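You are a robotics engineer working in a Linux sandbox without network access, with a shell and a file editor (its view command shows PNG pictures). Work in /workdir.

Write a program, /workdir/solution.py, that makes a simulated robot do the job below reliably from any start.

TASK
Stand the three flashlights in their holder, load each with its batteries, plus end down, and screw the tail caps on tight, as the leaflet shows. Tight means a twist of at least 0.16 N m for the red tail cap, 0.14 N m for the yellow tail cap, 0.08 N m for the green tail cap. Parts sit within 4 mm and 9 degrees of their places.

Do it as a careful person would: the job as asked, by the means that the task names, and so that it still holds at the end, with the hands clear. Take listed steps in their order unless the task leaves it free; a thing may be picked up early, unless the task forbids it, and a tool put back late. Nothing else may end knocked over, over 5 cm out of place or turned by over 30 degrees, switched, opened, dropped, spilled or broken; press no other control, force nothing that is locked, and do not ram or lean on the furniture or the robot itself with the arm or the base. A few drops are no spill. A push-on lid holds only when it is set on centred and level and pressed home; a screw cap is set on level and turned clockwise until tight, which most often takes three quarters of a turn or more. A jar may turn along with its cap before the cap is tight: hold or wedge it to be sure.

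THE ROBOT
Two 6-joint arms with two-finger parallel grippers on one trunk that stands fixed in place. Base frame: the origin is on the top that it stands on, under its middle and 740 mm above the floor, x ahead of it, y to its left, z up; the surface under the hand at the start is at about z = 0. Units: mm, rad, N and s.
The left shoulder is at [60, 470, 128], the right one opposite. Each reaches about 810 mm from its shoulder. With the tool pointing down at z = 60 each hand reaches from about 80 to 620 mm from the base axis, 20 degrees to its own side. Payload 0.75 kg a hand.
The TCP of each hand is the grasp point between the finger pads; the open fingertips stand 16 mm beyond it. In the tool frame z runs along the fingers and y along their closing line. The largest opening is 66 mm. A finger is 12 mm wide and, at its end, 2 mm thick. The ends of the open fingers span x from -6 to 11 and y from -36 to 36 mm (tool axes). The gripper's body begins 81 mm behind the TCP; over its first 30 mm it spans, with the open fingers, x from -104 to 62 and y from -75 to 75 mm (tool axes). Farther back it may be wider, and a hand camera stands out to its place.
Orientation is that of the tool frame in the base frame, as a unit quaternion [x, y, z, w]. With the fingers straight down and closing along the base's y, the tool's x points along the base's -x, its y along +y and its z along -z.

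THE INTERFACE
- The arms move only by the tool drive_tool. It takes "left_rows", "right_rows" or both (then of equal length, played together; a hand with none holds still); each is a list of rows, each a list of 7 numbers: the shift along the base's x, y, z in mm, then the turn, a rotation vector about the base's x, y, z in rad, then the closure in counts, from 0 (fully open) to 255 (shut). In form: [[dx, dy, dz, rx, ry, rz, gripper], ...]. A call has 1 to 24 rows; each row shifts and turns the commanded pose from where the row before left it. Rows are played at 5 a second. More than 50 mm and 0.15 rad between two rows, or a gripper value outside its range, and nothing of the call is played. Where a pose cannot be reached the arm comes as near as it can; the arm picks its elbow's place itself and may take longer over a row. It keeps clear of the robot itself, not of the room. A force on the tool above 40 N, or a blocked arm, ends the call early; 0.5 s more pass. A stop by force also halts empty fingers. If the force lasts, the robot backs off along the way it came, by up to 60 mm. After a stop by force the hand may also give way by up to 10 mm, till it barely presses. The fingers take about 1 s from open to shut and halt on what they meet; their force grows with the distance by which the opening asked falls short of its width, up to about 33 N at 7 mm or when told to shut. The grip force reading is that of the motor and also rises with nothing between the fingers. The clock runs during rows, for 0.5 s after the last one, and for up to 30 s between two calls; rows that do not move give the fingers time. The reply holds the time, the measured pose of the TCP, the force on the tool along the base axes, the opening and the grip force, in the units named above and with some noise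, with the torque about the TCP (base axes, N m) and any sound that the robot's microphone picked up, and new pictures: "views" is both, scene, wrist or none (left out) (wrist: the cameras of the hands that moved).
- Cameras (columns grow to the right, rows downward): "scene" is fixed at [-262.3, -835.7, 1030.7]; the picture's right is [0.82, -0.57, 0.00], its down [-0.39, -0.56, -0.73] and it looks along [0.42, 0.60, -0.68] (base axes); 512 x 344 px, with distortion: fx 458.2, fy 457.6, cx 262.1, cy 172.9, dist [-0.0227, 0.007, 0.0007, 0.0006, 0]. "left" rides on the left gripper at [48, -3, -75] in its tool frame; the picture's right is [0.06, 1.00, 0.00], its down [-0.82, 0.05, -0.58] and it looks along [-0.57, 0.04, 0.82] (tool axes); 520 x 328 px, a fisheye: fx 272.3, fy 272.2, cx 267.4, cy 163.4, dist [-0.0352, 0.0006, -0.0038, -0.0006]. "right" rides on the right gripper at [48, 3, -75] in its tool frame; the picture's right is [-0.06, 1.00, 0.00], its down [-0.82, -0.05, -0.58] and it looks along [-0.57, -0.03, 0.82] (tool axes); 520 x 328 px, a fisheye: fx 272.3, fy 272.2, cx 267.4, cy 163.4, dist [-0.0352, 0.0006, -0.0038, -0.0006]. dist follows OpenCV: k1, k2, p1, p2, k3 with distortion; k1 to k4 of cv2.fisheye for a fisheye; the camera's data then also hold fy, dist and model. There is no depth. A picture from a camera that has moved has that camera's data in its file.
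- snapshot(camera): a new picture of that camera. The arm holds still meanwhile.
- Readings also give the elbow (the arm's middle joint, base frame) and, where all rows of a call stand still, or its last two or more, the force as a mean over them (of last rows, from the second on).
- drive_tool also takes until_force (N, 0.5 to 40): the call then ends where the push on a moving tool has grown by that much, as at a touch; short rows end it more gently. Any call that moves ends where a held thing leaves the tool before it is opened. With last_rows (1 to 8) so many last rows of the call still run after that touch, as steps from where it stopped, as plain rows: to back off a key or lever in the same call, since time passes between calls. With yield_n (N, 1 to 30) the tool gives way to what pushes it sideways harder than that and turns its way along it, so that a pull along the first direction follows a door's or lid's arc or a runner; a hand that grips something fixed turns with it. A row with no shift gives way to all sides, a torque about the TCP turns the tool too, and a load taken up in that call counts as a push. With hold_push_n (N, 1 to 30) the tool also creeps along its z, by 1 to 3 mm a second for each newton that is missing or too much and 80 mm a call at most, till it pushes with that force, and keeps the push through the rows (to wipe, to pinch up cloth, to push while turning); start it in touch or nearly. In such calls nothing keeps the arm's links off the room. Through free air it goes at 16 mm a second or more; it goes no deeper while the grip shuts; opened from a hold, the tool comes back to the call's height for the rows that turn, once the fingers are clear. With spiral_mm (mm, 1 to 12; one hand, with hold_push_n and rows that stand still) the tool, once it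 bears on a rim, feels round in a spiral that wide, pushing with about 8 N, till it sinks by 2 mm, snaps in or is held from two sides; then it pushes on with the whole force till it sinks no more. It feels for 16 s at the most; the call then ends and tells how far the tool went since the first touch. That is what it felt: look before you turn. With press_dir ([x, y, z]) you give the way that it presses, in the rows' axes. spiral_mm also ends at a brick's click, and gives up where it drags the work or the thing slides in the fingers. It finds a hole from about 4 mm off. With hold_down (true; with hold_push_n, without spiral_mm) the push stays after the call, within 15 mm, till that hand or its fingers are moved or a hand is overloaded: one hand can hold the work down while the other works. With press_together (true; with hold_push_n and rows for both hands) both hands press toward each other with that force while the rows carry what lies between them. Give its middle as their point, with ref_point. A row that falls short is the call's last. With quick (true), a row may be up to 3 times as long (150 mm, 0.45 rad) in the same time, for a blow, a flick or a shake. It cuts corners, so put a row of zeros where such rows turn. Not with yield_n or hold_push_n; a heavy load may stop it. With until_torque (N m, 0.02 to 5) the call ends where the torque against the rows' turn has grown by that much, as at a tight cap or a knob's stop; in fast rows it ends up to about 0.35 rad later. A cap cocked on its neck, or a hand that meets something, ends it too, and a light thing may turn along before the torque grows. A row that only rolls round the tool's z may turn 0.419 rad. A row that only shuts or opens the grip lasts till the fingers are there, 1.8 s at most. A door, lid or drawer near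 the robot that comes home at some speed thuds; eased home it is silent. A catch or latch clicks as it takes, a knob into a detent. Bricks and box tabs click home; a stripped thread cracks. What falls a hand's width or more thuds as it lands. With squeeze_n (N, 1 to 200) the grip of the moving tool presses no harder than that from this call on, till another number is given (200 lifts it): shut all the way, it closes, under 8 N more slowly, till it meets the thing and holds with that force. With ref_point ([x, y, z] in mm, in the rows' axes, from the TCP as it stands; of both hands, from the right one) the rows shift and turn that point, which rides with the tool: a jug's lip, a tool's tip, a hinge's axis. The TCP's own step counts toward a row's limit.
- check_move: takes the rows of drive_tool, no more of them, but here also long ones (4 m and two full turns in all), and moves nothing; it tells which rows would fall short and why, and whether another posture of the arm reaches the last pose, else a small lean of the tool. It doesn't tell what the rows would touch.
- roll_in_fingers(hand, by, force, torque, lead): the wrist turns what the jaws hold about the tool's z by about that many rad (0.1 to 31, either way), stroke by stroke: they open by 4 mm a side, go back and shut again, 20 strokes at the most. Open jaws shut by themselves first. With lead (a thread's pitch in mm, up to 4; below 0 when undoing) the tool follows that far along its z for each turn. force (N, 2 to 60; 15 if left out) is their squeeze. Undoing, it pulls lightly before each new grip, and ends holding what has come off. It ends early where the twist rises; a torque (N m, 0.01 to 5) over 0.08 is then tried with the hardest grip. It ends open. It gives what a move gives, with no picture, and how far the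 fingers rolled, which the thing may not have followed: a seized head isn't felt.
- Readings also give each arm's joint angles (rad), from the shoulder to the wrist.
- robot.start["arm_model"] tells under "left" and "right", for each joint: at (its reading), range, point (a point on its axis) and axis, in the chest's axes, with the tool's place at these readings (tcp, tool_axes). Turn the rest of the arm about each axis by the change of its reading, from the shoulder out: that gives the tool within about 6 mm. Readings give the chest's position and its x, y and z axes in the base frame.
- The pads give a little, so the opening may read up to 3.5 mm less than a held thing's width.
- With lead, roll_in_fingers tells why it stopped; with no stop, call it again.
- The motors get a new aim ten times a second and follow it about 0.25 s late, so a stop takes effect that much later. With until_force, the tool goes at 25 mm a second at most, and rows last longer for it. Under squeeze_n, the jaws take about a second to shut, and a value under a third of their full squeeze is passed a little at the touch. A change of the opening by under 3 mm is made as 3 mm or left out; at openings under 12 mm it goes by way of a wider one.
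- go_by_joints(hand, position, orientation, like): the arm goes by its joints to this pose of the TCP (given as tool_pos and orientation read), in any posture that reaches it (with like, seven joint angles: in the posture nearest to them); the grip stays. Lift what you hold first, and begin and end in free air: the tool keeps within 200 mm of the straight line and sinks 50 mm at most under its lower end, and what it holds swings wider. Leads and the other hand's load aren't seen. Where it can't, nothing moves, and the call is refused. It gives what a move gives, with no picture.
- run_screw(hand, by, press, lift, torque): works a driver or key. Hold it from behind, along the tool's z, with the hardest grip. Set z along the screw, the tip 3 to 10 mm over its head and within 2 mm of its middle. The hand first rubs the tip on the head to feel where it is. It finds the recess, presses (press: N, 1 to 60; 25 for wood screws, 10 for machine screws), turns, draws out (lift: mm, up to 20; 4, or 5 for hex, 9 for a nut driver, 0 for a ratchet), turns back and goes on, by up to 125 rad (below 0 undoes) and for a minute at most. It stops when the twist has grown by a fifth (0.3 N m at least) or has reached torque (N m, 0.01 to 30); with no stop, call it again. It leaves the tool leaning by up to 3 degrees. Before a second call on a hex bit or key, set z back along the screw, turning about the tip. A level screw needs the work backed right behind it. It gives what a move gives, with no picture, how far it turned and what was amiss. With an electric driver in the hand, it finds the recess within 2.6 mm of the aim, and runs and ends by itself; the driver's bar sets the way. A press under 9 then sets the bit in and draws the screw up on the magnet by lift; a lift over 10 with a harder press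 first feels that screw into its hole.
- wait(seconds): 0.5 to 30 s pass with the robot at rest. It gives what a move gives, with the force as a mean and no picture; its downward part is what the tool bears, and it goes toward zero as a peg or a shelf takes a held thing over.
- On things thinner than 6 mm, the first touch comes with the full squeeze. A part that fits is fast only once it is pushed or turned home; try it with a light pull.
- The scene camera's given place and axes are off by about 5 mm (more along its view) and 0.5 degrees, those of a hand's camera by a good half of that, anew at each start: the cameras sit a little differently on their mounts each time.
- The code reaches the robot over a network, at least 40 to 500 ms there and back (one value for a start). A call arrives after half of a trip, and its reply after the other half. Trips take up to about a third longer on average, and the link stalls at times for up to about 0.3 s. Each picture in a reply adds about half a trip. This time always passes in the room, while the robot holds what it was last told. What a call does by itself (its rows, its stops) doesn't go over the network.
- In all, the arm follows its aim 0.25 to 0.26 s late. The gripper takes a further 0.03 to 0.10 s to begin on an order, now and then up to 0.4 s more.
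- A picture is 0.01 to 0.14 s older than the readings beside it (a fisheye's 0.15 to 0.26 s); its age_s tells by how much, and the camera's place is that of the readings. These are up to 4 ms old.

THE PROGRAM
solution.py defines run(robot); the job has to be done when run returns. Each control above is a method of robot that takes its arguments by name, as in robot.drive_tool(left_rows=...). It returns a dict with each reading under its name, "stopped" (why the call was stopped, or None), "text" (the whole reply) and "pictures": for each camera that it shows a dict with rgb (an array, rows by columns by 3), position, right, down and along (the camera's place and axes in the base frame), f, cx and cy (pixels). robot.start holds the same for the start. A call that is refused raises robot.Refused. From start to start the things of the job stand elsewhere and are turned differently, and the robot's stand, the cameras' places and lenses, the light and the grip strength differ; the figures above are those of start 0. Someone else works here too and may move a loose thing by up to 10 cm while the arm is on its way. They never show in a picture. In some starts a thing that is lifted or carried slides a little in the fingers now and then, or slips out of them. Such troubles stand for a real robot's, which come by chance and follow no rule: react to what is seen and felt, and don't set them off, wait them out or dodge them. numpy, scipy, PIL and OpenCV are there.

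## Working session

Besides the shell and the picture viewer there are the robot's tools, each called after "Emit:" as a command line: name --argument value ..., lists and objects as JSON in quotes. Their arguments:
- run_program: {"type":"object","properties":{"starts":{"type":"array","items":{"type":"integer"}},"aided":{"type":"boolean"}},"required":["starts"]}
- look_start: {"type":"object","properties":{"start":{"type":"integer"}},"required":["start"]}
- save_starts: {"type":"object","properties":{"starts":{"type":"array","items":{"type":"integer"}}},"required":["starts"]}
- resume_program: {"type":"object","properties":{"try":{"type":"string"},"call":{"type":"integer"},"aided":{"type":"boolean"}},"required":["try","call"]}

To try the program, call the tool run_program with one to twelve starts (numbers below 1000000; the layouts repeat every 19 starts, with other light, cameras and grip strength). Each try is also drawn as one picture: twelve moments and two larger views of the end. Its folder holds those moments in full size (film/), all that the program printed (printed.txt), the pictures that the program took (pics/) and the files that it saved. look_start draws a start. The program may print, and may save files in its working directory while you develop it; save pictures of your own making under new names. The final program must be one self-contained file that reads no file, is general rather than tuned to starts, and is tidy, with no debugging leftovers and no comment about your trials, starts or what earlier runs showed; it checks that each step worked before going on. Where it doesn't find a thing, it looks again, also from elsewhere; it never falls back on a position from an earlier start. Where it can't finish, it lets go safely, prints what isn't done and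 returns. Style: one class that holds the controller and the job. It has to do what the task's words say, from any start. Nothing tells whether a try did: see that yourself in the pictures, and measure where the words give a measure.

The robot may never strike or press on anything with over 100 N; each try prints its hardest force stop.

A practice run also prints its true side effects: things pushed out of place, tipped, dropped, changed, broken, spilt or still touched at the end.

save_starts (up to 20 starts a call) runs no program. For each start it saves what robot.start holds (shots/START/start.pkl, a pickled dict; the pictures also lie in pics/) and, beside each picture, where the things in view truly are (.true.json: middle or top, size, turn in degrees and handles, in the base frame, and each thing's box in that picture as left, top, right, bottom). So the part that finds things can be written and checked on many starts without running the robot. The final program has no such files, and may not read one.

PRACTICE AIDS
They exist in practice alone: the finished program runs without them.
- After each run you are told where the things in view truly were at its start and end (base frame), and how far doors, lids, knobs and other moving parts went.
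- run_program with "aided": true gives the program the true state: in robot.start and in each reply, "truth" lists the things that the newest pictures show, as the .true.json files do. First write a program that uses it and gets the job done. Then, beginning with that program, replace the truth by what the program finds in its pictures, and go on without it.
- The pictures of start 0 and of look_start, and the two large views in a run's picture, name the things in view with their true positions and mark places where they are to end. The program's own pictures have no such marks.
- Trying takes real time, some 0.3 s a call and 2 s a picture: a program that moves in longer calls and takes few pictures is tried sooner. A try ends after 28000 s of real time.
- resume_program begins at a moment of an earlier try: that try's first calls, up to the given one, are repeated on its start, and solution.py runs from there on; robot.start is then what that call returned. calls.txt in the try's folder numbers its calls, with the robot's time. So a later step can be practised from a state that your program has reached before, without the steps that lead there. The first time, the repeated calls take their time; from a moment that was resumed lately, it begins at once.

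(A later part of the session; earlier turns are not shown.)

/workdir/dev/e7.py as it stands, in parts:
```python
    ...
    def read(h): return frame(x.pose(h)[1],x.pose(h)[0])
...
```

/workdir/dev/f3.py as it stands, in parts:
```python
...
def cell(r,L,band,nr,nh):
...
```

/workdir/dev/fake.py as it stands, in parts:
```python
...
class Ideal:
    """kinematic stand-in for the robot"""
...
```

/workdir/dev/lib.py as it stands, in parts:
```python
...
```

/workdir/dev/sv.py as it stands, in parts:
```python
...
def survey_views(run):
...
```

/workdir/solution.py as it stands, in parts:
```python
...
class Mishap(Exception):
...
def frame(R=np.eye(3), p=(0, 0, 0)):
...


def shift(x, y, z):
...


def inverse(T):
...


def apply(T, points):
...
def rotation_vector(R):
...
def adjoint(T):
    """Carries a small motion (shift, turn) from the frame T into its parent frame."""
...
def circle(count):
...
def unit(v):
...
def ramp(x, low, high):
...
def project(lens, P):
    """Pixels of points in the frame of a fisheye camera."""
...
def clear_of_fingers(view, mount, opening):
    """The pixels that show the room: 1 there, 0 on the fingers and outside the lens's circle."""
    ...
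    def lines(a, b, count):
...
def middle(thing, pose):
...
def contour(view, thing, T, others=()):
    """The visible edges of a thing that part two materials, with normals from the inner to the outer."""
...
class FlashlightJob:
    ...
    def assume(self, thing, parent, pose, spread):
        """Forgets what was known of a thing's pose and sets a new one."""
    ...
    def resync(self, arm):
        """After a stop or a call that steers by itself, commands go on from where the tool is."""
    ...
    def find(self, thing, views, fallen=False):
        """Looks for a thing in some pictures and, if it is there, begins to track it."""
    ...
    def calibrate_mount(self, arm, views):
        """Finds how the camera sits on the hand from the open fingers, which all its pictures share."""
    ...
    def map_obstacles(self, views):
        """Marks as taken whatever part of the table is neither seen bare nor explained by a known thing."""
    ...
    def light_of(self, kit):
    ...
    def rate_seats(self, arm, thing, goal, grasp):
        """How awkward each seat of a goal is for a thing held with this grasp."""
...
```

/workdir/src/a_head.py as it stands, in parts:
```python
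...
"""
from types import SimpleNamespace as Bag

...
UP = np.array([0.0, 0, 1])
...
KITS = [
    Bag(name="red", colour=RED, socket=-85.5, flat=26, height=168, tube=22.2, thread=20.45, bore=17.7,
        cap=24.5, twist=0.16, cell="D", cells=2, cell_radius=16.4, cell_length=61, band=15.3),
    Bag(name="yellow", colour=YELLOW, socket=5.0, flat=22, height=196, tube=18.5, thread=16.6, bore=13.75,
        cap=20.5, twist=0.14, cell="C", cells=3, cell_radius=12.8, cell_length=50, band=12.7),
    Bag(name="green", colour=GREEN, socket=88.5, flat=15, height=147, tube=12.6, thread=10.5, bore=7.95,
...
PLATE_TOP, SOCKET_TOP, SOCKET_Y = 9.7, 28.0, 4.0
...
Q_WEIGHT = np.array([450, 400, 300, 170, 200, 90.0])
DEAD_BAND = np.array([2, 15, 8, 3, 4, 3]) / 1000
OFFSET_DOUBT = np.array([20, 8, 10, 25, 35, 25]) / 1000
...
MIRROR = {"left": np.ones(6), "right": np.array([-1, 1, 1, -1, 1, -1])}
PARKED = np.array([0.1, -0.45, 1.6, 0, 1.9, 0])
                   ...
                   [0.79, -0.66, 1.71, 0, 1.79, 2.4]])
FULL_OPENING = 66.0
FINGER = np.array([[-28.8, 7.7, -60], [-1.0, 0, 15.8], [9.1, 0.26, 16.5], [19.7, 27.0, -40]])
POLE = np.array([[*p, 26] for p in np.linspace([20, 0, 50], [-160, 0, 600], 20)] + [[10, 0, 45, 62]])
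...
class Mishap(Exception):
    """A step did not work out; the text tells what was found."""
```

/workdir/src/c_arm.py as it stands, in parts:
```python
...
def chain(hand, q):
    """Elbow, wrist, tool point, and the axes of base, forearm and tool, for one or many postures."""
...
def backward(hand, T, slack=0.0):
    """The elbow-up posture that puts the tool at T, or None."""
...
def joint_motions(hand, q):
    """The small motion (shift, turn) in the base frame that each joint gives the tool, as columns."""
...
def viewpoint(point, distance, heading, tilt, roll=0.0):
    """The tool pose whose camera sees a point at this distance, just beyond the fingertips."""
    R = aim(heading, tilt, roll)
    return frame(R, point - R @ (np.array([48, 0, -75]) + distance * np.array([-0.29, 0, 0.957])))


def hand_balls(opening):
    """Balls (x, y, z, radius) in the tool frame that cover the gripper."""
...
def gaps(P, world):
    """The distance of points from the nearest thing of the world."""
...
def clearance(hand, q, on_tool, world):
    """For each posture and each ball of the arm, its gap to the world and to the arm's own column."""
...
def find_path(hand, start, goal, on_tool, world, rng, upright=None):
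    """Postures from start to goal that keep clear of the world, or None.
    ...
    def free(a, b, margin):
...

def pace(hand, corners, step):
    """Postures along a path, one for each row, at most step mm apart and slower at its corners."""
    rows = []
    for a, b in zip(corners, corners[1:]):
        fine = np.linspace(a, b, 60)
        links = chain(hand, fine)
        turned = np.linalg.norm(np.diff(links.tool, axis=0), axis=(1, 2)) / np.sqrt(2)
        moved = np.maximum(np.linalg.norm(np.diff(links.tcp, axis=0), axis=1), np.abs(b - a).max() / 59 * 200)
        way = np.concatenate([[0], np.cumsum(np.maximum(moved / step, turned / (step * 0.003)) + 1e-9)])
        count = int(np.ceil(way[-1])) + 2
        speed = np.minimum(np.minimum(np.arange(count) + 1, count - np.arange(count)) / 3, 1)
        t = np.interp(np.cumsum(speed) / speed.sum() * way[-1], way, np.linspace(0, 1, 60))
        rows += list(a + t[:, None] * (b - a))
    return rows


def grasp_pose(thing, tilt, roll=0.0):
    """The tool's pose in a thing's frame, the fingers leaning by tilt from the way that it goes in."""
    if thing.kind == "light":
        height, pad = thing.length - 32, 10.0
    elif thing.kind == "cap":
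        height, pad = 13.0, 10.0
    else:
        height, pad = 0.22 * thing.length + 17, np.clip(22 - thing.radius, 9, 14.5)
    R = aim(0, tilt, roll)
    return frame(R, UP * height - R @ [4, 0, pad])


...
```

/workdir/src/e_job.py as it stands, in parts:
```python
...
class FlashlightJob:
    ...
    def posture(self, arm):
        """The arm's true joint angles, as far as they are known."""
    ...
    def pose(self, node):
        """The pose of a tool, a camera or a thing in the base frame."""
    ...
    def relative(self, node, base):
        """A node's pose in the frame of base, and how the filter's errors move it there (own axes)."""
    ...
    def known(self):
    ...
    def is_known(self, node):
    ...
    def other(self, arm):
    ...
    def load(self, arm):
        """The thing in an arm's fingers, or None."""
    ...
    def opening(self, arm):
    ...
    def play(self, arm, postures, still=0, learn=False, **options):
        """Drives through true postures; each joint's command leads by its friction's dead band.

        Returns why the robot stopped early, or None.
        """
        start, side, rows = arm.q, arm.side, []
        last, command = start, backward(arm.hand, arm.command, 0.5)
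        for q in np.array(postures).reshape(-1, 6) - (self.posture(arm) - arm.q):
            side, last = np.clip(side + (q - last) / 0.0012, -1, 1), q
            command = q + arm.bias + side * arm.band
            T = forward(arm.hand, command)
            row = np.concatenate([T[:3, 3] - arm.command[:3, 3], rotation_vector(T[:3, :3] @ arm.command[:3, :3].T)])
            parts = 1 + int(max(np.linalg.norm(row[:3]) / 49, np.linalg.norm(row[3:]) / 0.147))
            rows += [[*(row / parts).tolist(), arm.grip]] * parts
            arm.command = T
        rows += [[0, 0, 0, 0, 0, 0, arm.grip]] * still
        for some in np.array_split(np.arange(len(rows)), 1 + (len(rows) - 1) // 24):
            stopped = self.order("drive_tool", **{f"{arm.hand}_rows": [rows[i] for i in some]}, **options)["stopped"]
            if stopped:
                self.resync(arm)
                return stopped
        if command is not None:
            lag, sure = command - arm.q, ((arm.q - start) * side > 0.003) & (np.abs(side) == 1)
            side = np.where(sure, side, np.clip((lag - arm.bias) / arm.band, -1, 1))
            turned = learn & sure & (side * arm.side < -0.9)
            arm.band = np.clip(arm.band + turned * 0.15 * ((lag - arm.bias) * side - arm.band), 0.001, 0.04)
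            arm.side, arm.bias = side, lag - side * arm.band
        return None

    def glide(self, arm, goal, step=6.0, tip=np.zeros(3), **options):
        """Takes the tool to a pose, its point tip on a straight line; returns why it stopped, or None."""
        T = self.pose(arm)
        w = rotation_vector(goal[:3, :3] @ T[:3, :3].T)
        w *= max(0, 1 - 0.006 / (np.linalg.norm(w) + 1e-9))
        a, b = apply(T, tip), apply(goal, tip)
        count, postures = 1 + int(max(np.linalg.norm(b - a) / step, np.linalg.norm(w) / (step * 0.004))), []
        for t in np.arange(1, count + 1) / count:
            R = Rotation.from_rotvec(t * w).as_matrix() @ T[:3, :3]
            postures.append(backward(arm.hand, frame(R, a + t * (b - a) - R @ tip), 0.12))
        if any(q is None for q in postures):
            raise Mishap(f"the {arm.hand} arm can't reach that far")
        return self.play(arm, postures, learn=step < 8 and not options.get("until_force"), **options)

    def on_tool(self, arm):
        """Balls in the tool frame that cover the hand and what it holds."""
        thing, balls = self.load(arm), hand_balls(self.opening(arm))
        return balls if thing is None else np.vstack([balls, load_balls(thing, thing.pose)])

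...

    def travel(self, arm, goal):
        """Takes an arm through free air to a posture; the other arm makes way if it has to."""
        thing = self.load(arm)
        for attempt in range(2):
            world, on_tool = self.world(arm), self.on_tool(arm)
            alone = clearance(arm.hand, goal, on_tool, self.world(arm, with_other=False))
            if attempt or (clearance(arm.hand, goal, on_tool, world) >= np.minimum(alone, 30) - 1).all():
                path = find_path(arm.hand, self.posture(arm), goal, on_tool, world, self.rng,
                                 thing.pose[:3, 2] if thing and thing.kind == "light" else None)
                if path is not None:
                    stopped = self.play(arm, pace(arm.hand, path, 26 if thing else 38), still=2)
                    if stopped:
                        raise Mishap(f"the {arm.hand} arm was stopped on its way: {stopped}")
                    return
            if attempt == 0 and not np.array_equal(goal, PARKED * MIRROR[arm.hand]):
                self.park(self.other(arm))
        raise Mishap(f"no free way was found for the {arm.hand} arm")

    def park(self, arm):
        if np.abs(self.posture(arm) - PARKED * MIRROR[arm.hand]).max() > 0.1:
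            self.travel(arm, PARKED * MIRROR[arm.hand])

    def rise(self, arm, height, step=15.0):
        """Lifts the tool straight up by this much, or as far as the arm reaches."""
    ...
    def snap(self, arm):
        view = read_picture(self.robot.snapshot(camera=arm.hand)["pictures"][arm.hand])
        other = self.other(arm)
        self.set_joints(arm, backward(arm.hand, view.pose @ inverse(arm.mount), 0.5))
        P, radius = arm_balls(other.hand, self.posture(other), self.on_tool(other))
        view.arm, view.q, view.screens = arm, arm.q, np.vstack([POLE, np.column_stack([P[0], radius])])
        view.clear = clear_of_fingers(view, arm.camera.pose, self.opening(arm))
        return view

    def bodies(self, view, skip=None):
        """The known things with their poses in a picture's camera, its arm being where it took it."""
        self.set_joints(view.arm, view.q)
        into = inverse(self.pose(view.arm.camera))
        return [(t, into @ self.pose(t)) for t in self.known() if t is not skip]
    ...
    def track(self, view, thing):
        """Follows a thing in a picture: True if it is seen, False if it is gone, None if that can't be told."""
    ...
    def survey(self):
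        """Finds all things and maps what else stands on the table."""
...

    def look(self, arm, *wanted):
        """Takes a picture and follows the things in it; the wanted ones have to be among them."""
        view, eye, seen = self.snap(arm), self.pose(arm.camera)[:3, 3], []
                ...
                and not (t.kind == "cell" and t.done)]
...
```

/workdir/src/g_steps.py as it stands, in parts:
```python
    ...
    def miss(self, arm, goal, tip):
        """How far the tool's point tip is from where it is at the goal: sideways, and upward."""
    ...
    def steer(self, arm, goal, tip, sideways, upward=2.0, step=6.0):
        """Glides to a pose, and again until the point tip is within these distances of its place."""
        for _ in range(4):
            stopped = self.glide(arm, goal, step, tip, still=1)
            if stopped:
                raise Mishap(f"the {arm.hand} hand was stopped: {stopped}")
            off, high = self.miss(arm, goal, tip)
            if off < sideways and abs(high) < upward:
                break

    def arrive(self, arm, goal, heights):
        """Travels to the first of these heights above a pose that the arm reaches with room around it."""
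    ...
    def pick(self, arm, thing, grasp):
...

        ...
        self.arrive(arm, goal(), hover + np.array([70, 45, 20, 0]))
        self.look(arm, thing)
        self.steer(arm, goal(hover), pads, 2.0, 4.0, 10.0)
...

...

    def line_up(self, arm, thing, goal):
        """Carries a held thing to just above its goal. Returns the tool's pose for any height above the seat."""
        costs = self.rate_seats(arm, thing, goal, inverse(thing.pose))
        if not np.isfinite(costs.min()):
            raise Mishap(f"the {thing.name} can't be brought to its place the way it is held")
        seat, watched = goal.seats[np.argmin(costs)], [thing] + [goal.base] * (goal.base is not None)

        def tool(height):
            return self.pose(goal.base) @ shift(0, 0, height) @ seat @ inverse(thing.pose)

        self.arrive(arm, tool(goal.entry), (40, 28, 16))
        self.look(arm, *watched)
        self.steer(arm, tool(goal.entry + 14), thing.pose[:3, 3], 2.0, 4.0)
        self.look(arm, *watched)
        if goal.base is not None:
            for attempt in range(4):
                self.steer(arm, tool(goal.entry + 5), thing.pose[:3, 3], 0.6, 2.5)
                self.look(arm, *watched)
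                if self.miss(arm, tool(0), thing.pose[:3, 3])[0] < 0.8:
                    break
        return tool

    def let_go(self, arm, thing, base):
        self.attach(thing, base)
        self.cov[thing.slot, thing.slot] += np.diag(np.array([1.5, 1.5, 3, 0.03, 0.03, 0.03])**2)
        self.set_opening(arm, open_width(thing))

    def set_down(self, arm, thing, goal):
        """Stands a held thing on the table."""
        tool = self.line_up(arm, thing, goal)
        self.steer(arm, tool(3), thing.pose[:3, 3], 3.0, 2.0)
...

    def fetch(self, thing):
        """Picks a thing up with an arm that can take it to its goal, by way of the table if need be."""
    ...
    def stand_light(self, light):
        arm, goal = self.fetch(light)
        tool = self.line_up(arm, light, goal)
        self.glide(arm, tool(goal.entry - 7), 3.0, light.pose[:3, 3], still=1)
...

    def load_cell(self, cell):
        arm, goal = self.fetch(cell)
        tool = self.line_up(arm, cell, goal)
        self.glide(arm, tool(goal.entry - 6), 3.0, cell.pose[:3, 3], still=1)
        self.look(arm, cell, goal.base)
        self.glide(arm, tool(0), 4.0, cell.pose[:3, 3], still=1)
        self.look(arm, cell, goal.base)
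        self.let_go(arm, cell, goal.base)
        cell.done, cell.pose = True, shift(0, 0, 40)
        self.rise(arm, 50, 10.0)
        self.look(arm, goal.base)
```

```bash
cd /workdir && python - <<'E'
import re
def sub(path, old, new, count=1):
    s=open(path).read(); assert s.count(old)>=1,(path,old); open(path,'w').write(s.replace(old,new) if count==0 else s.replace(old,new,count))
sub('src/c_arm.py','''def pace(hand, corners, step):''','''def easing(steps):
    """Shares of a way, one for each row, that cover it in rows of 1 / steps at most and end gently."""
    n = np.arange(int(np.ceil(steps)) + 3)
    speed = np.minimum(np.minimum((n + 1) / 2, 1), 0.12 * 2.2**np.minimum(n[::-1], 4))
    return np.cumsum(speed) / speed.sum()


def pace(hand, corners, step):''')
sub('src/c_arm.py','''        count = int(np.ceil(way[-1])) + 2
        speed = np.minimum(np.minimum(np.arange(count) + 1, count - np.arange(count)) / 3, 1)
        t = np.interp(np.cumsum(speed) / speed.sum() * way[-1], way, np.linspace(0, 1, 60))
''','''        t = np.interp(easing(way[-1]) * way[-1], way, np.linspace(0, 1, 60))
''')
sub('src/c_arm.py','''    return frame(R, UP * height - R @ [4, 0, pad])''','''    return frame(R, UP * height - R @ [0 if thing.kind == "cap" else 4, 0, pad])''')
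sub('src/a_head.py','DEAD_BAND = np.array([2, 15, 8, 3, 4, 3]) / 1000','DEAD_BAND = np.array([2, 16, 6, 3, 3, 3]) / 1000')
sub('src/a_head.py','from types import SimpleNamespace as Bag','from itertools import product\nfrom types import SimpleNamespace as Bag')
sub('src/e_job.py','side, last = np.clip(side + (q - last) / 0.0012, -1, 1), q','side, last = np.clip(side + (q - last) / 0.0004, -1, 1), q')
sub('src/e_job.py','''        count, postures = 1 + int(max(np.linalg.norm(b - a) / step, np.linalg.norm(w) / (step * 0.004))), []
        for t in np.arange(1, count + 1) / count:
''','''        end, postures = backward(arm.hand, goal, 0.12), []
        bend = 0 if end is None else np.abs(end - self.posture(arm)).max()
        for t in easing(max(np.linalg.norm(b - a), 250 * np.linalg.norm(w), 170 * bend) / step):
''')
sub('src/e_job.py','''    def on_tool(self, arm):''','''    def trim(self, arm, goal, tip, sideways, upward):
        """A small correction of the point tip, made by the joints that friction will upset least."""
        T, q = self.pose(arm), self.posture(arm)
        scale = 1 / np.array([sideways, sideways, upward, 0.02, 0.02, 0.03])
        J = scale[:, None] * (adjoint(shift(*-apply(T, tip))) @ joint_motions(arm.hand, q))
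        error = scale * np.concatenate([apply(goal, tip) - apply(T, tip), rotation_vector(goal[:3, :3] @ T[:3, :3].T)])
        choices = []
        for used in np.array(list(product((0, 1), repeat=6))):
            A = J * used
            change = np.linalg.solve(A.T @ A + np.eye(6) / 0.06**2, A.T @ error)
            doubt = used * (0.0004 + 0.15 * np.abs(np.sign(change) - arm.side) * arm.band)
            choices.append((((A @ change - error)**2).sum() + ((J * doubt)**2).sum() + change @ change / 0.06**2, change))
        change = min(choices, key=lambda c: c[0])[1]
        return self.play(arm, q + easing(np.abs(change).max() / 0.02)[:, None] * change, learn=True)

    def on_tool(self, arm):''')
sub('src/e_job.py','''    def travel(self, arm, goal):
        """Takes an arm through free air to a posture; the other arm makes way if it has to."""
        thing = self.load(arm)
        for attempt in range(2):
            world, on_tool = self.world(arm), self.on_tool(arm)
            alone = clearance(arm.hand, goal, on_tool, self.world(arm, with_other=False))
            if attempt or (clearance(arm.hand, goal, on_tool, world) >= np.minimum(alone, 30) - 1).all():
                path = find_path(arm.hand, self.posture(arm), goal, on_tool, world, self.rng,
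                                 thing.pose[:3, 2] if thing and thing.kind == "light" else None)
                if path is not None:
                    stopped = self.play(arm, pace(arm.hand, path, 26 if thing else 38), still=2)
                    if stopped:
                        raise Mishap(f"the {arm.hand} arm was stopped on its way: {stopped}")
                    return
            if attempt == 0 and not np.array_equal(goal, PARKED * MIRROR[arm.hand]):
                self.park(self.other(arm))
        raise Mishap(f"no free way was found for the {arm.hand} arm")

    def park(self, arm):
        if np.abs(self.posture(arm) - PARKED * MIRROR[arm.hand]).max() > 0.1:
            self.travel(arm, PARKED * MIRROR[arm.hand])
''','''    def try_travel(self, arm, goal):
        """Takes an arm through free air to a posture; False if no way is free."""
        thing, world, on_tool = self.load(arm), self.world(arm), self.on_tool(arm)
        alone = clearance(arm.hand, goal, on_tool, self.world(arm, with_other=False))
        if (clearance(arm.hand, goal, on_tool, world) < np.minimum(alone, 30) - 1).any():
            return False
        upright = thing is not None and thing.kind == "light" and self.pose(thing)[2, 2] > 0.9
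        path = find_path(arm.hand, self.posture(arm), goal, on_tool, world, self.rng, thing.pose[:3, 2] if upright else None)
        if path is None:
            return False
        stopped = self.play(arm, pace(arm.hand, path, 26 if thing else 38), still=1)
        if stopped:
            raise Mishap(f"the {arm.hand} arm was stopped on its way: {stopped}")
        return True

    def travel(self, arm, goal):
        """Takes an arm to a posture; the other arm makes way if it has to."""
        if not self.try_travel(arm, goal):
            self.park(self.other(arm))
            if not self.try_travel(arm, goal):
                raise Mishap(f"no free way was found for the {arm.hand} arm")

    def park(self, arm):
        """Takes an arm back to its own side; False if no way is free."""
        home = PARKED * MIRROR[arm.hand]
        return np.abs(self.posture(arm) - home).max() < 0.1 or self.try_travel(arm, home)
''')
sub('src/e_job.py','''        view.arm, view.q, view.screens = arm, arm.q, np.vstack([POLE, np.column_stack([P[0], radius])])
        view.clear = clear_of_fingers(view, arm.camera.pose, self.opening(arm))
''','''        view.arm, view.q, view.screens = arm, arm.q, np.vstack([POLE, np.column_stack([P[0], radius])])
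        view.clear = clear_of_fingers(view, arm.camera.pose, self.opening(arm))
        balls = hand_balls(self.opening(other))
        P = apply(inverse(self.pose(arm.camera)) @ self.pose(other), balls[:, :3])
        for point, uv, radius in zip(P, project(view.lens, P), balls[:, 3]):
            if point[2] > 50:
                cv2.circle(view.clear, tuple(uv.astype(int).tolist()), int(1.5 + view.lens.f[0] * radius / np.linalg.norm(point)), 0, -1)
''')
s=open('src/e_job.py').read()
s=s[:s.index('    def look(self, arm, *wanted):')]+'''    def forget(self, thing):
        thing.last_place, thing.parent, thing.pose = middle(thing, self.pose(thing)), None, None

    def follow(self, view, wanted=()):
        """Follows the near things in a picture, the wanted ones last; returns those that it shows."""
        eye, seen = self.pose(view.arm.camera)[:3, 3], []
        near = [t for t in self.known() if np.linalg.norm(middle(t, self.pose(t)) - eye) < 480
                and not (t.kind == "cell" and t.done)]
        for thing in sorted(near, key=lambda t: any(t is w for w in wanted)):
            found = self.is_known(thing) and self.track(view, thing)
            if found:
                seen.append(thing)
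            elif found is False and self.is_known(thing) and thing.parent is None:
                self.forget(thing)
        return seen

    def look(self, arms, *wanted):
        """Takes a picture with each of these arms; each wanted thing has to be seen in one of them."""
        views, seen = [], []
        for arm in arms:
            views.append(self.snap(arm))
            seen += self.follow(views[-1], wanted)
        for thing in wanted:
            if not (self.is_known(thing) and any(thing is t for t in seen)):
                raise Mishap(f"the {thing.name} is not seen where it was expected")
        return views

    def watch(self, arm, point):
        """Brings an idle arm's camera to see a point from the side of the other's; False if it can't get there."""
        blind = unit((point - self.pose(self.other(arm).camera)[:3, 3]) * [1, 1, 0])
        poses = [viewpoint(point, *where) for where in product((190, 240, 300, 380), circle(24), (0.5, 0.75, 1.0))]
        q = np.array([self.posture(arm)] + [q for q in (backward(arm.hand, T, -0.12) for T in poses) if q is not None])
        links, world = chain(arm.hand, q), self.world(arm)
        sight = point - links.tcp - links.tool @ arm.camera.pose[:3, 3]
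        ray, far = unit(sight), np.linalg.norm(sight, axis=1)
        hidden = gaps(point - np.linspace(70, 180, 12)[:, None, None] * ray, world).min(0)
        aside = np.linalg.norm(np.einsum("nij,ni->nj", links.tool, ray) - SIGHT, axis=1)
        room = clearance(arm.hand, q, self.on_tool(arm), world).min(1)
        costs = (4 * (ray @ blind)**2 + (far / 300)**2 + 3 * (ray[:, 2] + 0.4)**2 + 2 * ramp(room, 70, 30) + 3 * ramp(hidden, 25, 0)
                 + 0.1 * q[:, 3]**2 + 0.05 * q[:, 5]**2 + 0.4 * (np.arange(len(q)) > 0))
        costs[(room < 30) | (aside > 0.2) | (far > 400)] = np.inf
        return any(n == 0 or self.try_travel(arm, q[n]) for n in np.argsort(costs)[:4] if np.isfinite(costs[n]))
'''
open('src/e_job.py','w').write(s)
sub('src/c_arm.py','distance * np.array([-0.29, 0, 0.957])','distance * SIGHT')
sub('src/a_head.py','FULL_OPENING = 66.0','SIGHT = np.array([-0.29, 0, 0.957])\nFULL_OPENING = 66.0')
s=open('src/g_steps.py').read()
s=s.replace('self.look(arm, ','self.look([arm], ')
s=s.replace('''        for _ in range(4):
            stopped = self.glide(arm, goal, step, tip, still=1)
            if stopped:
                raise Mishap(f"the {arm.hand} hand was stopped: {stopped}")
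            off, high = self.miss(arm, goal, tip)
            if off < sideways and abs(high) < upward:
                break
''','''        for attempt in range(6):
            off, high = self.miss(arm, goal, tip)
            if attempt and off < sideways and abs(high) < upward:
                break
            far = np.hypot(off, high) > 5 or np.abs(self.pose(arm) - goal)[:3, :3].max() > 0.04
            stopped = self.glide(arm, goal, step, tip) if far else self.trim(arm, goal, tip, sideways, upward)
            if stopped:
                raise Mishap(f"the {arm.hand} hand was stopped: {stopped}")
''')
a=s.index('    def line_up('); b=s.index('    def let_go(')
s=s[:a]+'''    def line_up(self, arm, thing, goal):
        """Carries a held thing to just above its goal.

        Returns the tool's pose for any height above the seat, and the arms whose cameras see it.
        """
        costs = self.rate_seats(arm, thing, goal, inverse(thing.pose))
        if not np.isfinite(costs.min()):
            raise Mishap(f"the {thing.name} can't be brought to its place the way it is held")
        seat, watched = goal.seats[np.argmin(costs)], [thing] + [goal.base] * (goal.base is not None)

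        def tool(height):
            return self.pose(goal.base) @ shift(0, 0, height) @ seat @ inverse(thing.pose)

        self.arrive(arm, tool(goal.entry), (40, 28, 16))
        eyes, mouth = [arm], apply(self.pose(goal.base) @ seat, UP * goal.entry)
        if goal.base is not None and goal.base.kind == "light" and self.watch(self.other(arm), mouth):
            eyes.append(self.other(arm))
        self.look(eyes, *watched)
        self.steer(arm, tool(goal.entry + 13), thing.pose[:3, 3], 2.0, 3.0)
        self.look(eyes, *watched)
        if goal.base is not None:
            for attempt in range(4):
                self.steer(arm, tool(goal.entry + 4), thing.pose[:3, 3], 0.5, 2.0)
                self.look(eyes, *watched)
                if self.miss(arm, tool(0), thing.pose[:3, 3])[0] < 0.8:
                    break
        return tool, eyes

'''+s[b:]
s=s.replace('tool = self.line_up(arm, thing, goal)','tool, _ = self.line_up(arm, thing, goal)').replace('tool = self.line_up(arm, light, goal)','tool, _ = self.line_up(arm, light, goal)')
s=s[:s.index('    def load_cell(')]+'''    def load_cell(self, cell):
        arm, goal = self.fetch(cell)
        tool, eyes = self.line_up(arm, cell, goal)
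        self.glide(arm, tool(goal.entry - 6), 3.0, cell.pose[:3, 3])
        self.look(eyes, cell, goal.base)
        self.glide(arm, tool(0), 4.0, cell.pose[:3, 3])
        self.look(eyes, goal.base)
        self.let_go(arm, cell, goal.base)
        cell.done, cell.pose = True, shift(0, 0, 40)
        self.rise(arm, 50, 10.0)
        self.look(eyes, goal.base)
'''
open('src/g_steps.py','w').write(s)
E
cat > dev/rec.py <<'E'
import pickle, time, traceback
np.set_printoptions(suppress=True,linewidth=200,precision=1)
class Rec:
    def __init__(s,robot): s.r=robot; s.start=robot.start; s.Refused=robot.Refused; s.log=[('start',{},robot.start)]
    def __getattr__(s,n):
        def f(**k):
            r=getattr(s.r,n)(**k); s.log.append((n,k,r)); return r
        return f
    def save(s): pickle.dump(s.log,open('log.pkl','wb'))
def tname(t): return {'D':'d cell','C':'c cell','AA':'penlight cell'}[t.kit.cell] if t.kind=='cell' else 'flashlight holder' if t.kind=='holder' else t.name
def short(t): return f"{t.name[0]}{t.kind[0] if t.kind!='cell' else t.name[-1]}"
class Dev(FlashlightJob):
    n=0; notes=[]; goal=None; lines=[]; moves=''; last_truth={}
    def say(s,*a): s.lines.append(' '.join(map(str,a)))
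    def order(s,c,**k):
        r=super().order(c,**k)
        if r.get('stopped') or r.get('sound') or c!='drive_tool': s.say('  STOP',len(s.robot.log)-1,c,r.get('stopped'),'|',r.get('sound'))
        return r
    def measure(s,view,thing,extra=0.0):
        r=super().measure(view,thing,extra)
        if r: s.notes.append((thing,f"{short(thing)}{'+' if np.ndim(extra) else ''}{r.support:.2f}/{r.surprise:.0f}"))
        return r
    def true(s,t):
        c=middle(t,s.pose(t)); L=[x for x in s.robot.log[-1][2].get('truth',[]) if x['name']==tname(t)]
        return min(L,key=lambda x:np.linalg.norm(c-x['centre'])) if L else None
    def glide(s,arm,goal,step=6.0,tip=np.zeros(3),**k):
        r=super().glide(arm,goal,step,tip,**k); s.moves+='g%.1f,%.1f '%s.miss(arm,goal,tip); return r
    def trim(s,arm,goal,tip,*a):
        r=super().trim(arm,goal,tip,*a); s.moves+='t%.1f,%.1f '%s.miss(arm,goal,tip); return r
    def follow(s,v,wanted=()):
        s.notes=[]; arm=v.arm
        try: return super().follow(v,wanted)
        finally:
            s.n+=1; f=2; im=cv2.resize(v.picture['rgb'],None,fx=f,fy=f,interpolation=cv2.INTER_CUBIC)
            for t,T in s.bodies(v):
                if t.kind=='cell' and t.done: continue
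                for u in contour(v,t,T,s.bodies(v,t)).uv: cv2.circle(im,tuple(np.round(((u+0.5)*f-0.5)*16).astype(int)),12,(0,255,255),-1,cv2.LINE_AA,4)
            cv2.putText(im,str(s.n),(10,640),0,1.2,(255,255,255),2); cv2.imwrite(f'o{s.n:03d}.jpg',im[...,::-1])
            txt=''; W=[w for w in wanted if s.is_known(w)]
            if len(W)==2:
                a,b=W; T,H=s.relative(a,b); R=s.pose(b)[:3,:3]
                seat=np.array([a.kit.socket,SOCKET_Y,PLATE_TOP]) if b is s.holder else UP*a.kit.height
                txt=f'tip {R@(T[:3,3]-seat)} sd {np.sqrt(np.diag(H@s.cov@H.T))[:3]} lean {(R@T[:3,2])[:2]*57.3}'
                ta,tb=s.true(a),s.true(b)
                if ta and tb: txt+=f" err {middle(a,s.pose(a))-middle(b,s.pose(b))-np.subtract(ta['centre'],tb['centre'])} tilt {ta['tilt']}"
            elif len(W)==1:
                a=W[0]; T=s.relative(a,arm)[0]; txt=f'in tool {T[:3,3]} op {s.opening(arm)}'; ta=s.true(a)
                if ta: txt+=f" err {middle(a,s.pose(a))-ta['centre']} tilt {ta['tilt']}"
            s.say(f' {s.n} c{len(s.robot.log)-1} {arm.hand[0]}',' '.join(txt.split()),' '.join(x for t,x in s.notes if any(t is w for w in wanted)),'<',s.moves,'#',' '.join(x for t,x in s.notes if not any(t is w for w in wanted))); s.moves=''
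    def forget(s,t): s.say('FORGET',t.name); super().forget(t)
    def pick(s,arm,t,g): s.say('PICK',t.name,arm.hand,round(s.reading['time'])); super().pick(arm,t,g)
    def line_up(s,arm,t,g): s.say('LINE',t.name); return super().line_up(arm,t,g)
    def dump(s): open('notes.txt','w').write('\n'.join(s.lines)+'\n'); s.robot.save()
    def checkpoint(s,name):
        pickle.dump({k:v for k,v in vars(s).items() if k not in('robot','notes')},open(name+'.pkl','wb')); s.say('CHECK',name,len(s.robot.log)-1)
E
cat > dev/x2.py <<'E'
def run(robot):
    j=Dev(Rec(robot))
    try:
        j.survey()
        for k in (2,0,1): j.stand_light(j.light_of(KITS[k]))
        j.checkpoint('lights')
        for t in j.things:
            if t.kind=='cell': j.load_cell(t)
        j.checkpoint('cells')
    except Mishap as e: print('Mishap',e)
    finally: j.dump()
E
cat dev/build.py; python dev/build.py dev/rec.py dev/x2.py && python -c "import ast;ast.parse(open('solution.py').read())"; cat dev/fake.py
```

```text
import sys,os
src=''.join(open('/workdir/src/'+f).read() for f in sorted(os.listdir('/workdir/src')) if f.endswith('.py'))
for f in sys.argv[1:]: src+='\n\n'+open('/workdir/dev/'+f).read()
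open('/workdir/solution.py','w').write(src)
from lib import *
class Ideal:
    """kinematic stand-in for the robot"""
    def __init__(s,start):
        s.start=start; s.T={h:frame(Rotation.from_quat(start[h+'_orientation']).as_matrix(),start[h+'_tool_pos']) for h in HANDS}; s.n=0; s.rows=0; s.op={h:66. for h in HANDS}
    def reply(s):
        r={'stopped':None,'time':s.rows/5+s.n}
        for h in HANDS: r[h+'_tool_pos']=s.T[h][:3,3].copy(); r[h+'_orientation']=Rotation.from_matrix(s.T[h][:3,:3]).as_quat(); r[h+'_opening']=s.op[h]
        return r
    def drive_tool(s,**k):
        s.n+=1
        for h in HANDS:
            for row in k.get(h+'_rows',[]):
                s.rows+=1; assert np.linalg.norm(row[:3])<50 and np.linalg.norm(row[3:6])<0.15
                s.T[h]=frame(Rotation.from_rotvec(row[3:6]).as_matrix()@s.T[h][:3,:3],s.T[h][:3,3]+row[:3])
        return s.reply()
    def snapshot(s,camera): return {'pictures':s.start['pictures']}
if __name__=='__main__':
  for n in range(19):
    t=time.time(); r=Ideal(pickle.load(open(f'shots/{n}/start.pkl','rb'))); j=FlashlightJob(r)
    for a in j.arms: a.band=a.band*0+1e-4; j.rise(a,290-j.pose(a)[2,3])
    j.park(j.arms[0]); j.take_survey(); print(n,r.n,r.rows,round(time.time()-t,1))Traceback (most recent call last):
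  File "/workdir/dev/build.py", line 3, in <module>
    for f in sys.argv[1:]: src+='\n\n'+open('/workdir/dev/'+f).read()
                                       ~~~~^^^^^^^^^^^^^^^^^^^
FileNotFoundError: [Errno 2] No such file or directory: '/workdir/dev/dev/rec.py'
```

```bash
cd /workdir && cat > dev/x2.py <<'E'
def cap_test(j,cap):
    arm, goal = j.fetch(cap)
    tool, eyes = j.line_up(arm, cap, goal)
    def tr():
        a,b=j.true(cap),j.true(goal.base)
        j.say('   TRUE',a,b, 'F',j.reading[arm.hand+'_contact_force'],j.reading[arm.hand+'_moment'],j.reading[arm.hand+'_tool_pos'],j.reading[arm.hand+'_joint angles'])
    for h in (-2,-5,-8):
        j.glide(arm, tool(goal.entry+h), 2.0, cap.pose[:3,3]); j.look(eyes,goal.base); j.look([arm],cap); tr()
    j.checkpoint('on_'+cap.kit.name)
    for k in range(4):
        r=j.order('roll_in_fingers',hand=arm.hand,by=3.0,lead=2.0,torque=1.4*cap.kit.twist,force=15); j.say(r['text'][:700])
        j.look(eyes); tr()
    j.resync(arm); j.let_go(arm,cap,goal.base); cap.done=True
    j.rise(arm,45,10.0); j.look(eyes)
def run(robot):
    j=Dev(Rec(robot))
    try:
        j.survey()
        for k in (2,0,1): j.stand_light(j.light_of(KITS[k]))
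        j.checkpoint('lights')
        for t in j.things:
            if t.kind=='cell': j.load_cell(t)
        j.checkpoint('cells')
        for t in j.things:
            if t.kind=='cap': cap_test(j,t)
    except Mishap as e: print('Mishap',e)
    finally: j.dump()
E
python dev/build.py rec.py x2.py && python -c "import ast;ast.parse(open('solution.py').read())"; cat > dev/t8.py <<'E'
from sv import *
from fake import Ideal
j,V,T=survey_views('013_start19')
for a in j.arms: j.calibrate_mount(a,V)
for t in sorted(j.things,key=lambda t:['holder','light','cap','cell'].index(t.kind)): j.find(t,V)
j.map_obstacles(V)
r=Ideal(j.robot.start); j.robot=r; j.order('drive_tool')
for a in j.arms: j.resync(a); a.band=a.band*0+1e-4
L=j.light_of(KITS[0]); j.assume(L,j.holder,shift(KITS[0].socket,4,9.7),np.eye(6)*1e-4)
m=apply(j.pose(L),UP*168); print(m)
t0=time.time(); print(j.watch(j.arms[1],m),time.time()-t0,j.pose(j.arms[1].camera)[:3,3]); print(j.watch(j.arms[1],m),r.n)
a=j.arms[1]; g=shift(1,1,0)@j.pose(a); j.trim(a,g,np.zeros(3),.5,2); print(j.miss(a,g,np.zeros(3))); j.snap(a); j.snap(j.arms[0])
E
cd dev && sed -i 's#^from lib import \*#from lib import *#' t8.py && cd .. && python dev/t8.py
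```

```text
[307.42  13.93 175.81]
True 0.3104064464569092 [148.94 -19.98 272.17]
True 2
(np.float64(0.02801690355392306), np.float64(-0.017526884953724675))
```

Emit:
run_program --starts '[7,9,2]' --aided true

```text
start 7: the program ran to its end; ended at 336 s after 177 calls; force stops 0; side effects: none; picture: runs/015_start7/film.png
truly, at the start (base frame, mm): flashlight holder middle [233.0, -14.0, 14.0], turned 99.0 degrees; red flashlight middle [364.0, -57.0, 84.0], turned -178.0 degrees; d cell middle [258.0, 239.0, 22.0], turned -88.0 degrees; d cell middle [260.0, 179.0, 22.0], turned -88.0 degrees; yellow flashlight middle [339.0, 393.0, 98.0], turned -106.0 degrees; c cell middle [401.0, -266.0, 18.0], turned -120.0 degrees; c cell middle [375.0, -310.0, 18.0], turned -120.0 degrees; c cell middle [349.0, -355.0, 18.0], turned -120.0 degrees; green flashlight middle [154.0, 273.0, 73.0], turned -50.0 degrees; penlight cell middle [256.0, 328.0, 12.0], turned -88.0 degrees; penlight cell middle [257.0, 288.0, 12.0], turned -88.0 degrees; red tail cap middle [387.0, 33.0, 12.0], turned -163.0 degrees; yellow tail cap middle [79.0, -134.0, 12.0], turned -28.0 degrees; green tail cap middle [375.0, -126.0, 12.0], turned -11.0 degrees; battery rest middle [258.0, 248.0, 4.0], turned -88.0 degrees; flashlight leaflet middle [624.0, -31.0, 133.0], turned -101.0 degrees
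truly, at the end (base frame, mm): flashlight holder middle [233.0, -14.0, 14.0], turned 99.0 degrees; red flashlight middle [242.0, -99.0, 94.0], turned -140.0 degrees; d cell middle [258.0, 239.0, 22.0], turned -88.0 degrees; yellow flashlight middle [228.0, -10.0, 108.0], turned -142.0 degrees; c cell middle [401.0, -266.0, 18.0], turned -120.0 degrees; c cell middle [375.0, -310.0, 18.0], turned -120.0 degrees; c cell middle [349.0, -355.0, 18.0], turned -120.0 degrees; green flashlight middle [216.0, 72.0, 83.0], turned -81.0 degrees; penlight cell middle [256.0, 328.0, 12.0], turned -88.0 degrees; penlight cell middle [257.0, 288.0, 12.0], turned -88.0 degrees; red tail cap middle [387.0, 33.0, 12.0], turned -163.0 degrees; yellow tail cap middle [79.0, -134.0, 12.0], turned -28.0 degrees; green tail cap middle [375.0, -126.0, 12.0], turned -11.0 degrees; battery rest middle [258.0, 248.0, 4.0], turned -88.0 degrees; battery rest middle [375.0, -310.0, 4.0], turned -120.0 degrees; side plate middle [315.0, 535.0, 50.0], turned 0.0 degrees
Mishap the D cell 2 is not seen where it was expected

start 9: the program ran to its end; ended at 681 s after 380 calls; force stops 0; side effects: none; picture: runs/015_start9/film.png
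truly, at the start (base frame, mm): flashlight holder middle [202.0, -11.0, 14.0], turned 164.0 degrees; red flashlight middle [406.0, 17.0, 84.0], turned -146.0 degrees; d cell middle [247.0, 217.0, 22.0], turned -82.0 degrees; d cell middle [255.0, 158.0, 22.0], turned -82.0 degrees; yellow flashlight middle [450.0, 301.0, 98.0], turned 56.0 degrees; c cell middle [242.0, -192.0, 18.0], turned -106.0 degrees; c cell middle [227.0, -242.0, 18.0], turned -106.0 degrees; c cell middle [213.0, -292.0, 18.0], turned -106.0 degrees; green flashlight middle [337.0, 270.0, 73.0], turned 157.0 degrees; penlight cell middle [235.0, 305.0, 12.0], turned -82.0 degrees; penlight cell middle [241.0, 265.0, 12.0], turned -82.0 degrees; red tail cap middle [372.0, 176.0, 12.0], turned -89.0 degrees; yellow tail cap middle [431.0, -239.0, 12.0], turned -141.0 degrees; green tail cap middle [328.0, -154.0, 12.0], turned -94.0 degrees; battery rest middle [246.0, 226.0, 4.0], turned -82.0 degrees; battery rest middle [227.0, -241.0, 4.0], turned -106.0 degrees
truly, at the end (base frame, mm): flashlight holder middle [202.0, -11.0, 14.0], turned 164.0 degrees; red flashlight middle [283.0, -37.0, 94.0], turned 164.0 degrees; d cell middle [282.0, -37.0, 146.0], turned 131.0 degrees; yellow flashlight middle [196.0, -14.0, 108.0], turned 44.0 degrees; c cell middle [195.0, -14.0, 178.0], turned -27.0 degrees; green flashlight middle [116.0, 10.0, 83.0], turned 106.0 degrees; penlight cell middle [235.0, 305.0, 12.0], turned -82.0 degrees; penlight cell middle [240.0, 265.0, 12.0], turned -82.0 degrees; red tail cap middle [372.0, 176.0, 12.0], turned -89.0 degrees; yellow tail cap middle [431.0, -239.0, 12.0], turned -141.0 degrees; green tail cap middle [328.0, -154.0, 12.0], turned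 -94.0 degrees; battery rest middle [246.0, 226.0, 4.0], turned -82.0 degrees; battery rest middle [227.0, -241.0, 4.0], turned -106.0 degrees; flashlight leaflet middle [578.0, 9.0, 133.0], turned -90.0 degrees
Mishap the yellow flashlight is not seen where it was expected

start 2: the program ran to its end; ended at 902 s after 445 calls; force stops 0; side effects: fl yellow cell1 is still touched; picture: runs/015_start2/film.png
truly, at the start (base frame, mm): flashlight holder middle [310.0, -28.0, 14.0], turned -89.0 degrees; red flashlight middle [446.0, -83.0, 84.0], turned -178.0 degrees; d cell middle [268.0, 211.0, 22.0], turned -88.0 degrees; d cell middle [270.0, 152.0, 22.0], turned -88.0 degrees; yellow flashlight middle [459.0, 238.0, 98.0], turned -127.0 degrees; c cell middle [166.0, -231.0, 18.0], turned -113.0 degrees; c cell middle [146.0, -278.0, 18.0], turned -113.0 degrees; c cell middle [126.0, -326.0, 18.0], turned -113.0 degrees; green flashlight middle [446.0, 73.0, 73.0], turned -131.0 degrees; penlight cell middle [265.0, 300.0, 12.0], turned -88.0 degrees; penlight cell middle [266.0, 261.0, 12.0], turned -88.0 degrees; red tail cap middle [99.0, 232.0, 12.0], turned 48.0 degrees; yellow tail cap middle [192.0, -31.0, 12.0], turned 40.0 degrees; green tail cap middle [418.0, -298.0, 12.0], turned 36.0 degrees; battery rest middle [268.0, 221.0, 4.0], turned -88.0 degrees; flashlight leaflet middle [629.0, -41.0, 133.0], turned -93.0 degrees
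truly, at the end (base frame, mm): flashlight holder middle [310.0, -28.0, 14.0], turned -89.0 degrees; red flashlight middle [313.0, 56.0, 94.0], turned -149.0 degrees; d cell middle [313.0, 56.0, 146.0], turned -144.0 degrees; yellow flashlight middle [313.0, -36.0, 109.0], turned 150.0 degrees; c cell middle [312.0, -37.0, 216.0], turned -13.0 degrees; c cell middle [126.0, -327.0, 18.0], turned -113.0 degrees; green flashlight middle [315.0, -116.0, 83.0], turned 151.0 degrees; penlight cell middle [265.0, 301.0, 12.0], turned -88.0 degrees; penlight cell middle [266.0, 261.0, 12.0], turned -88.0 degrees; red tail cap middle [99.0, 232.0, 12.0], turned 48.0 degrees; yellow tail cap middle [192.0, -31.0, 12.0], turned 40.0 degrees; green tail cap middle [418.0, -298.0, 12.0], turned 36.0 degrees; flashlight leaflet middle [629.0, -41.0, 133.0], turned -93.0 degrees; battery rest middle [268.0, 221.0, 4.0], turned -88.0 degrees; battery rest middle [146.0, -278.0, 4.0], turned -113.0 degrees
Mishap the yellow flashlight is not seen where it was expected
```

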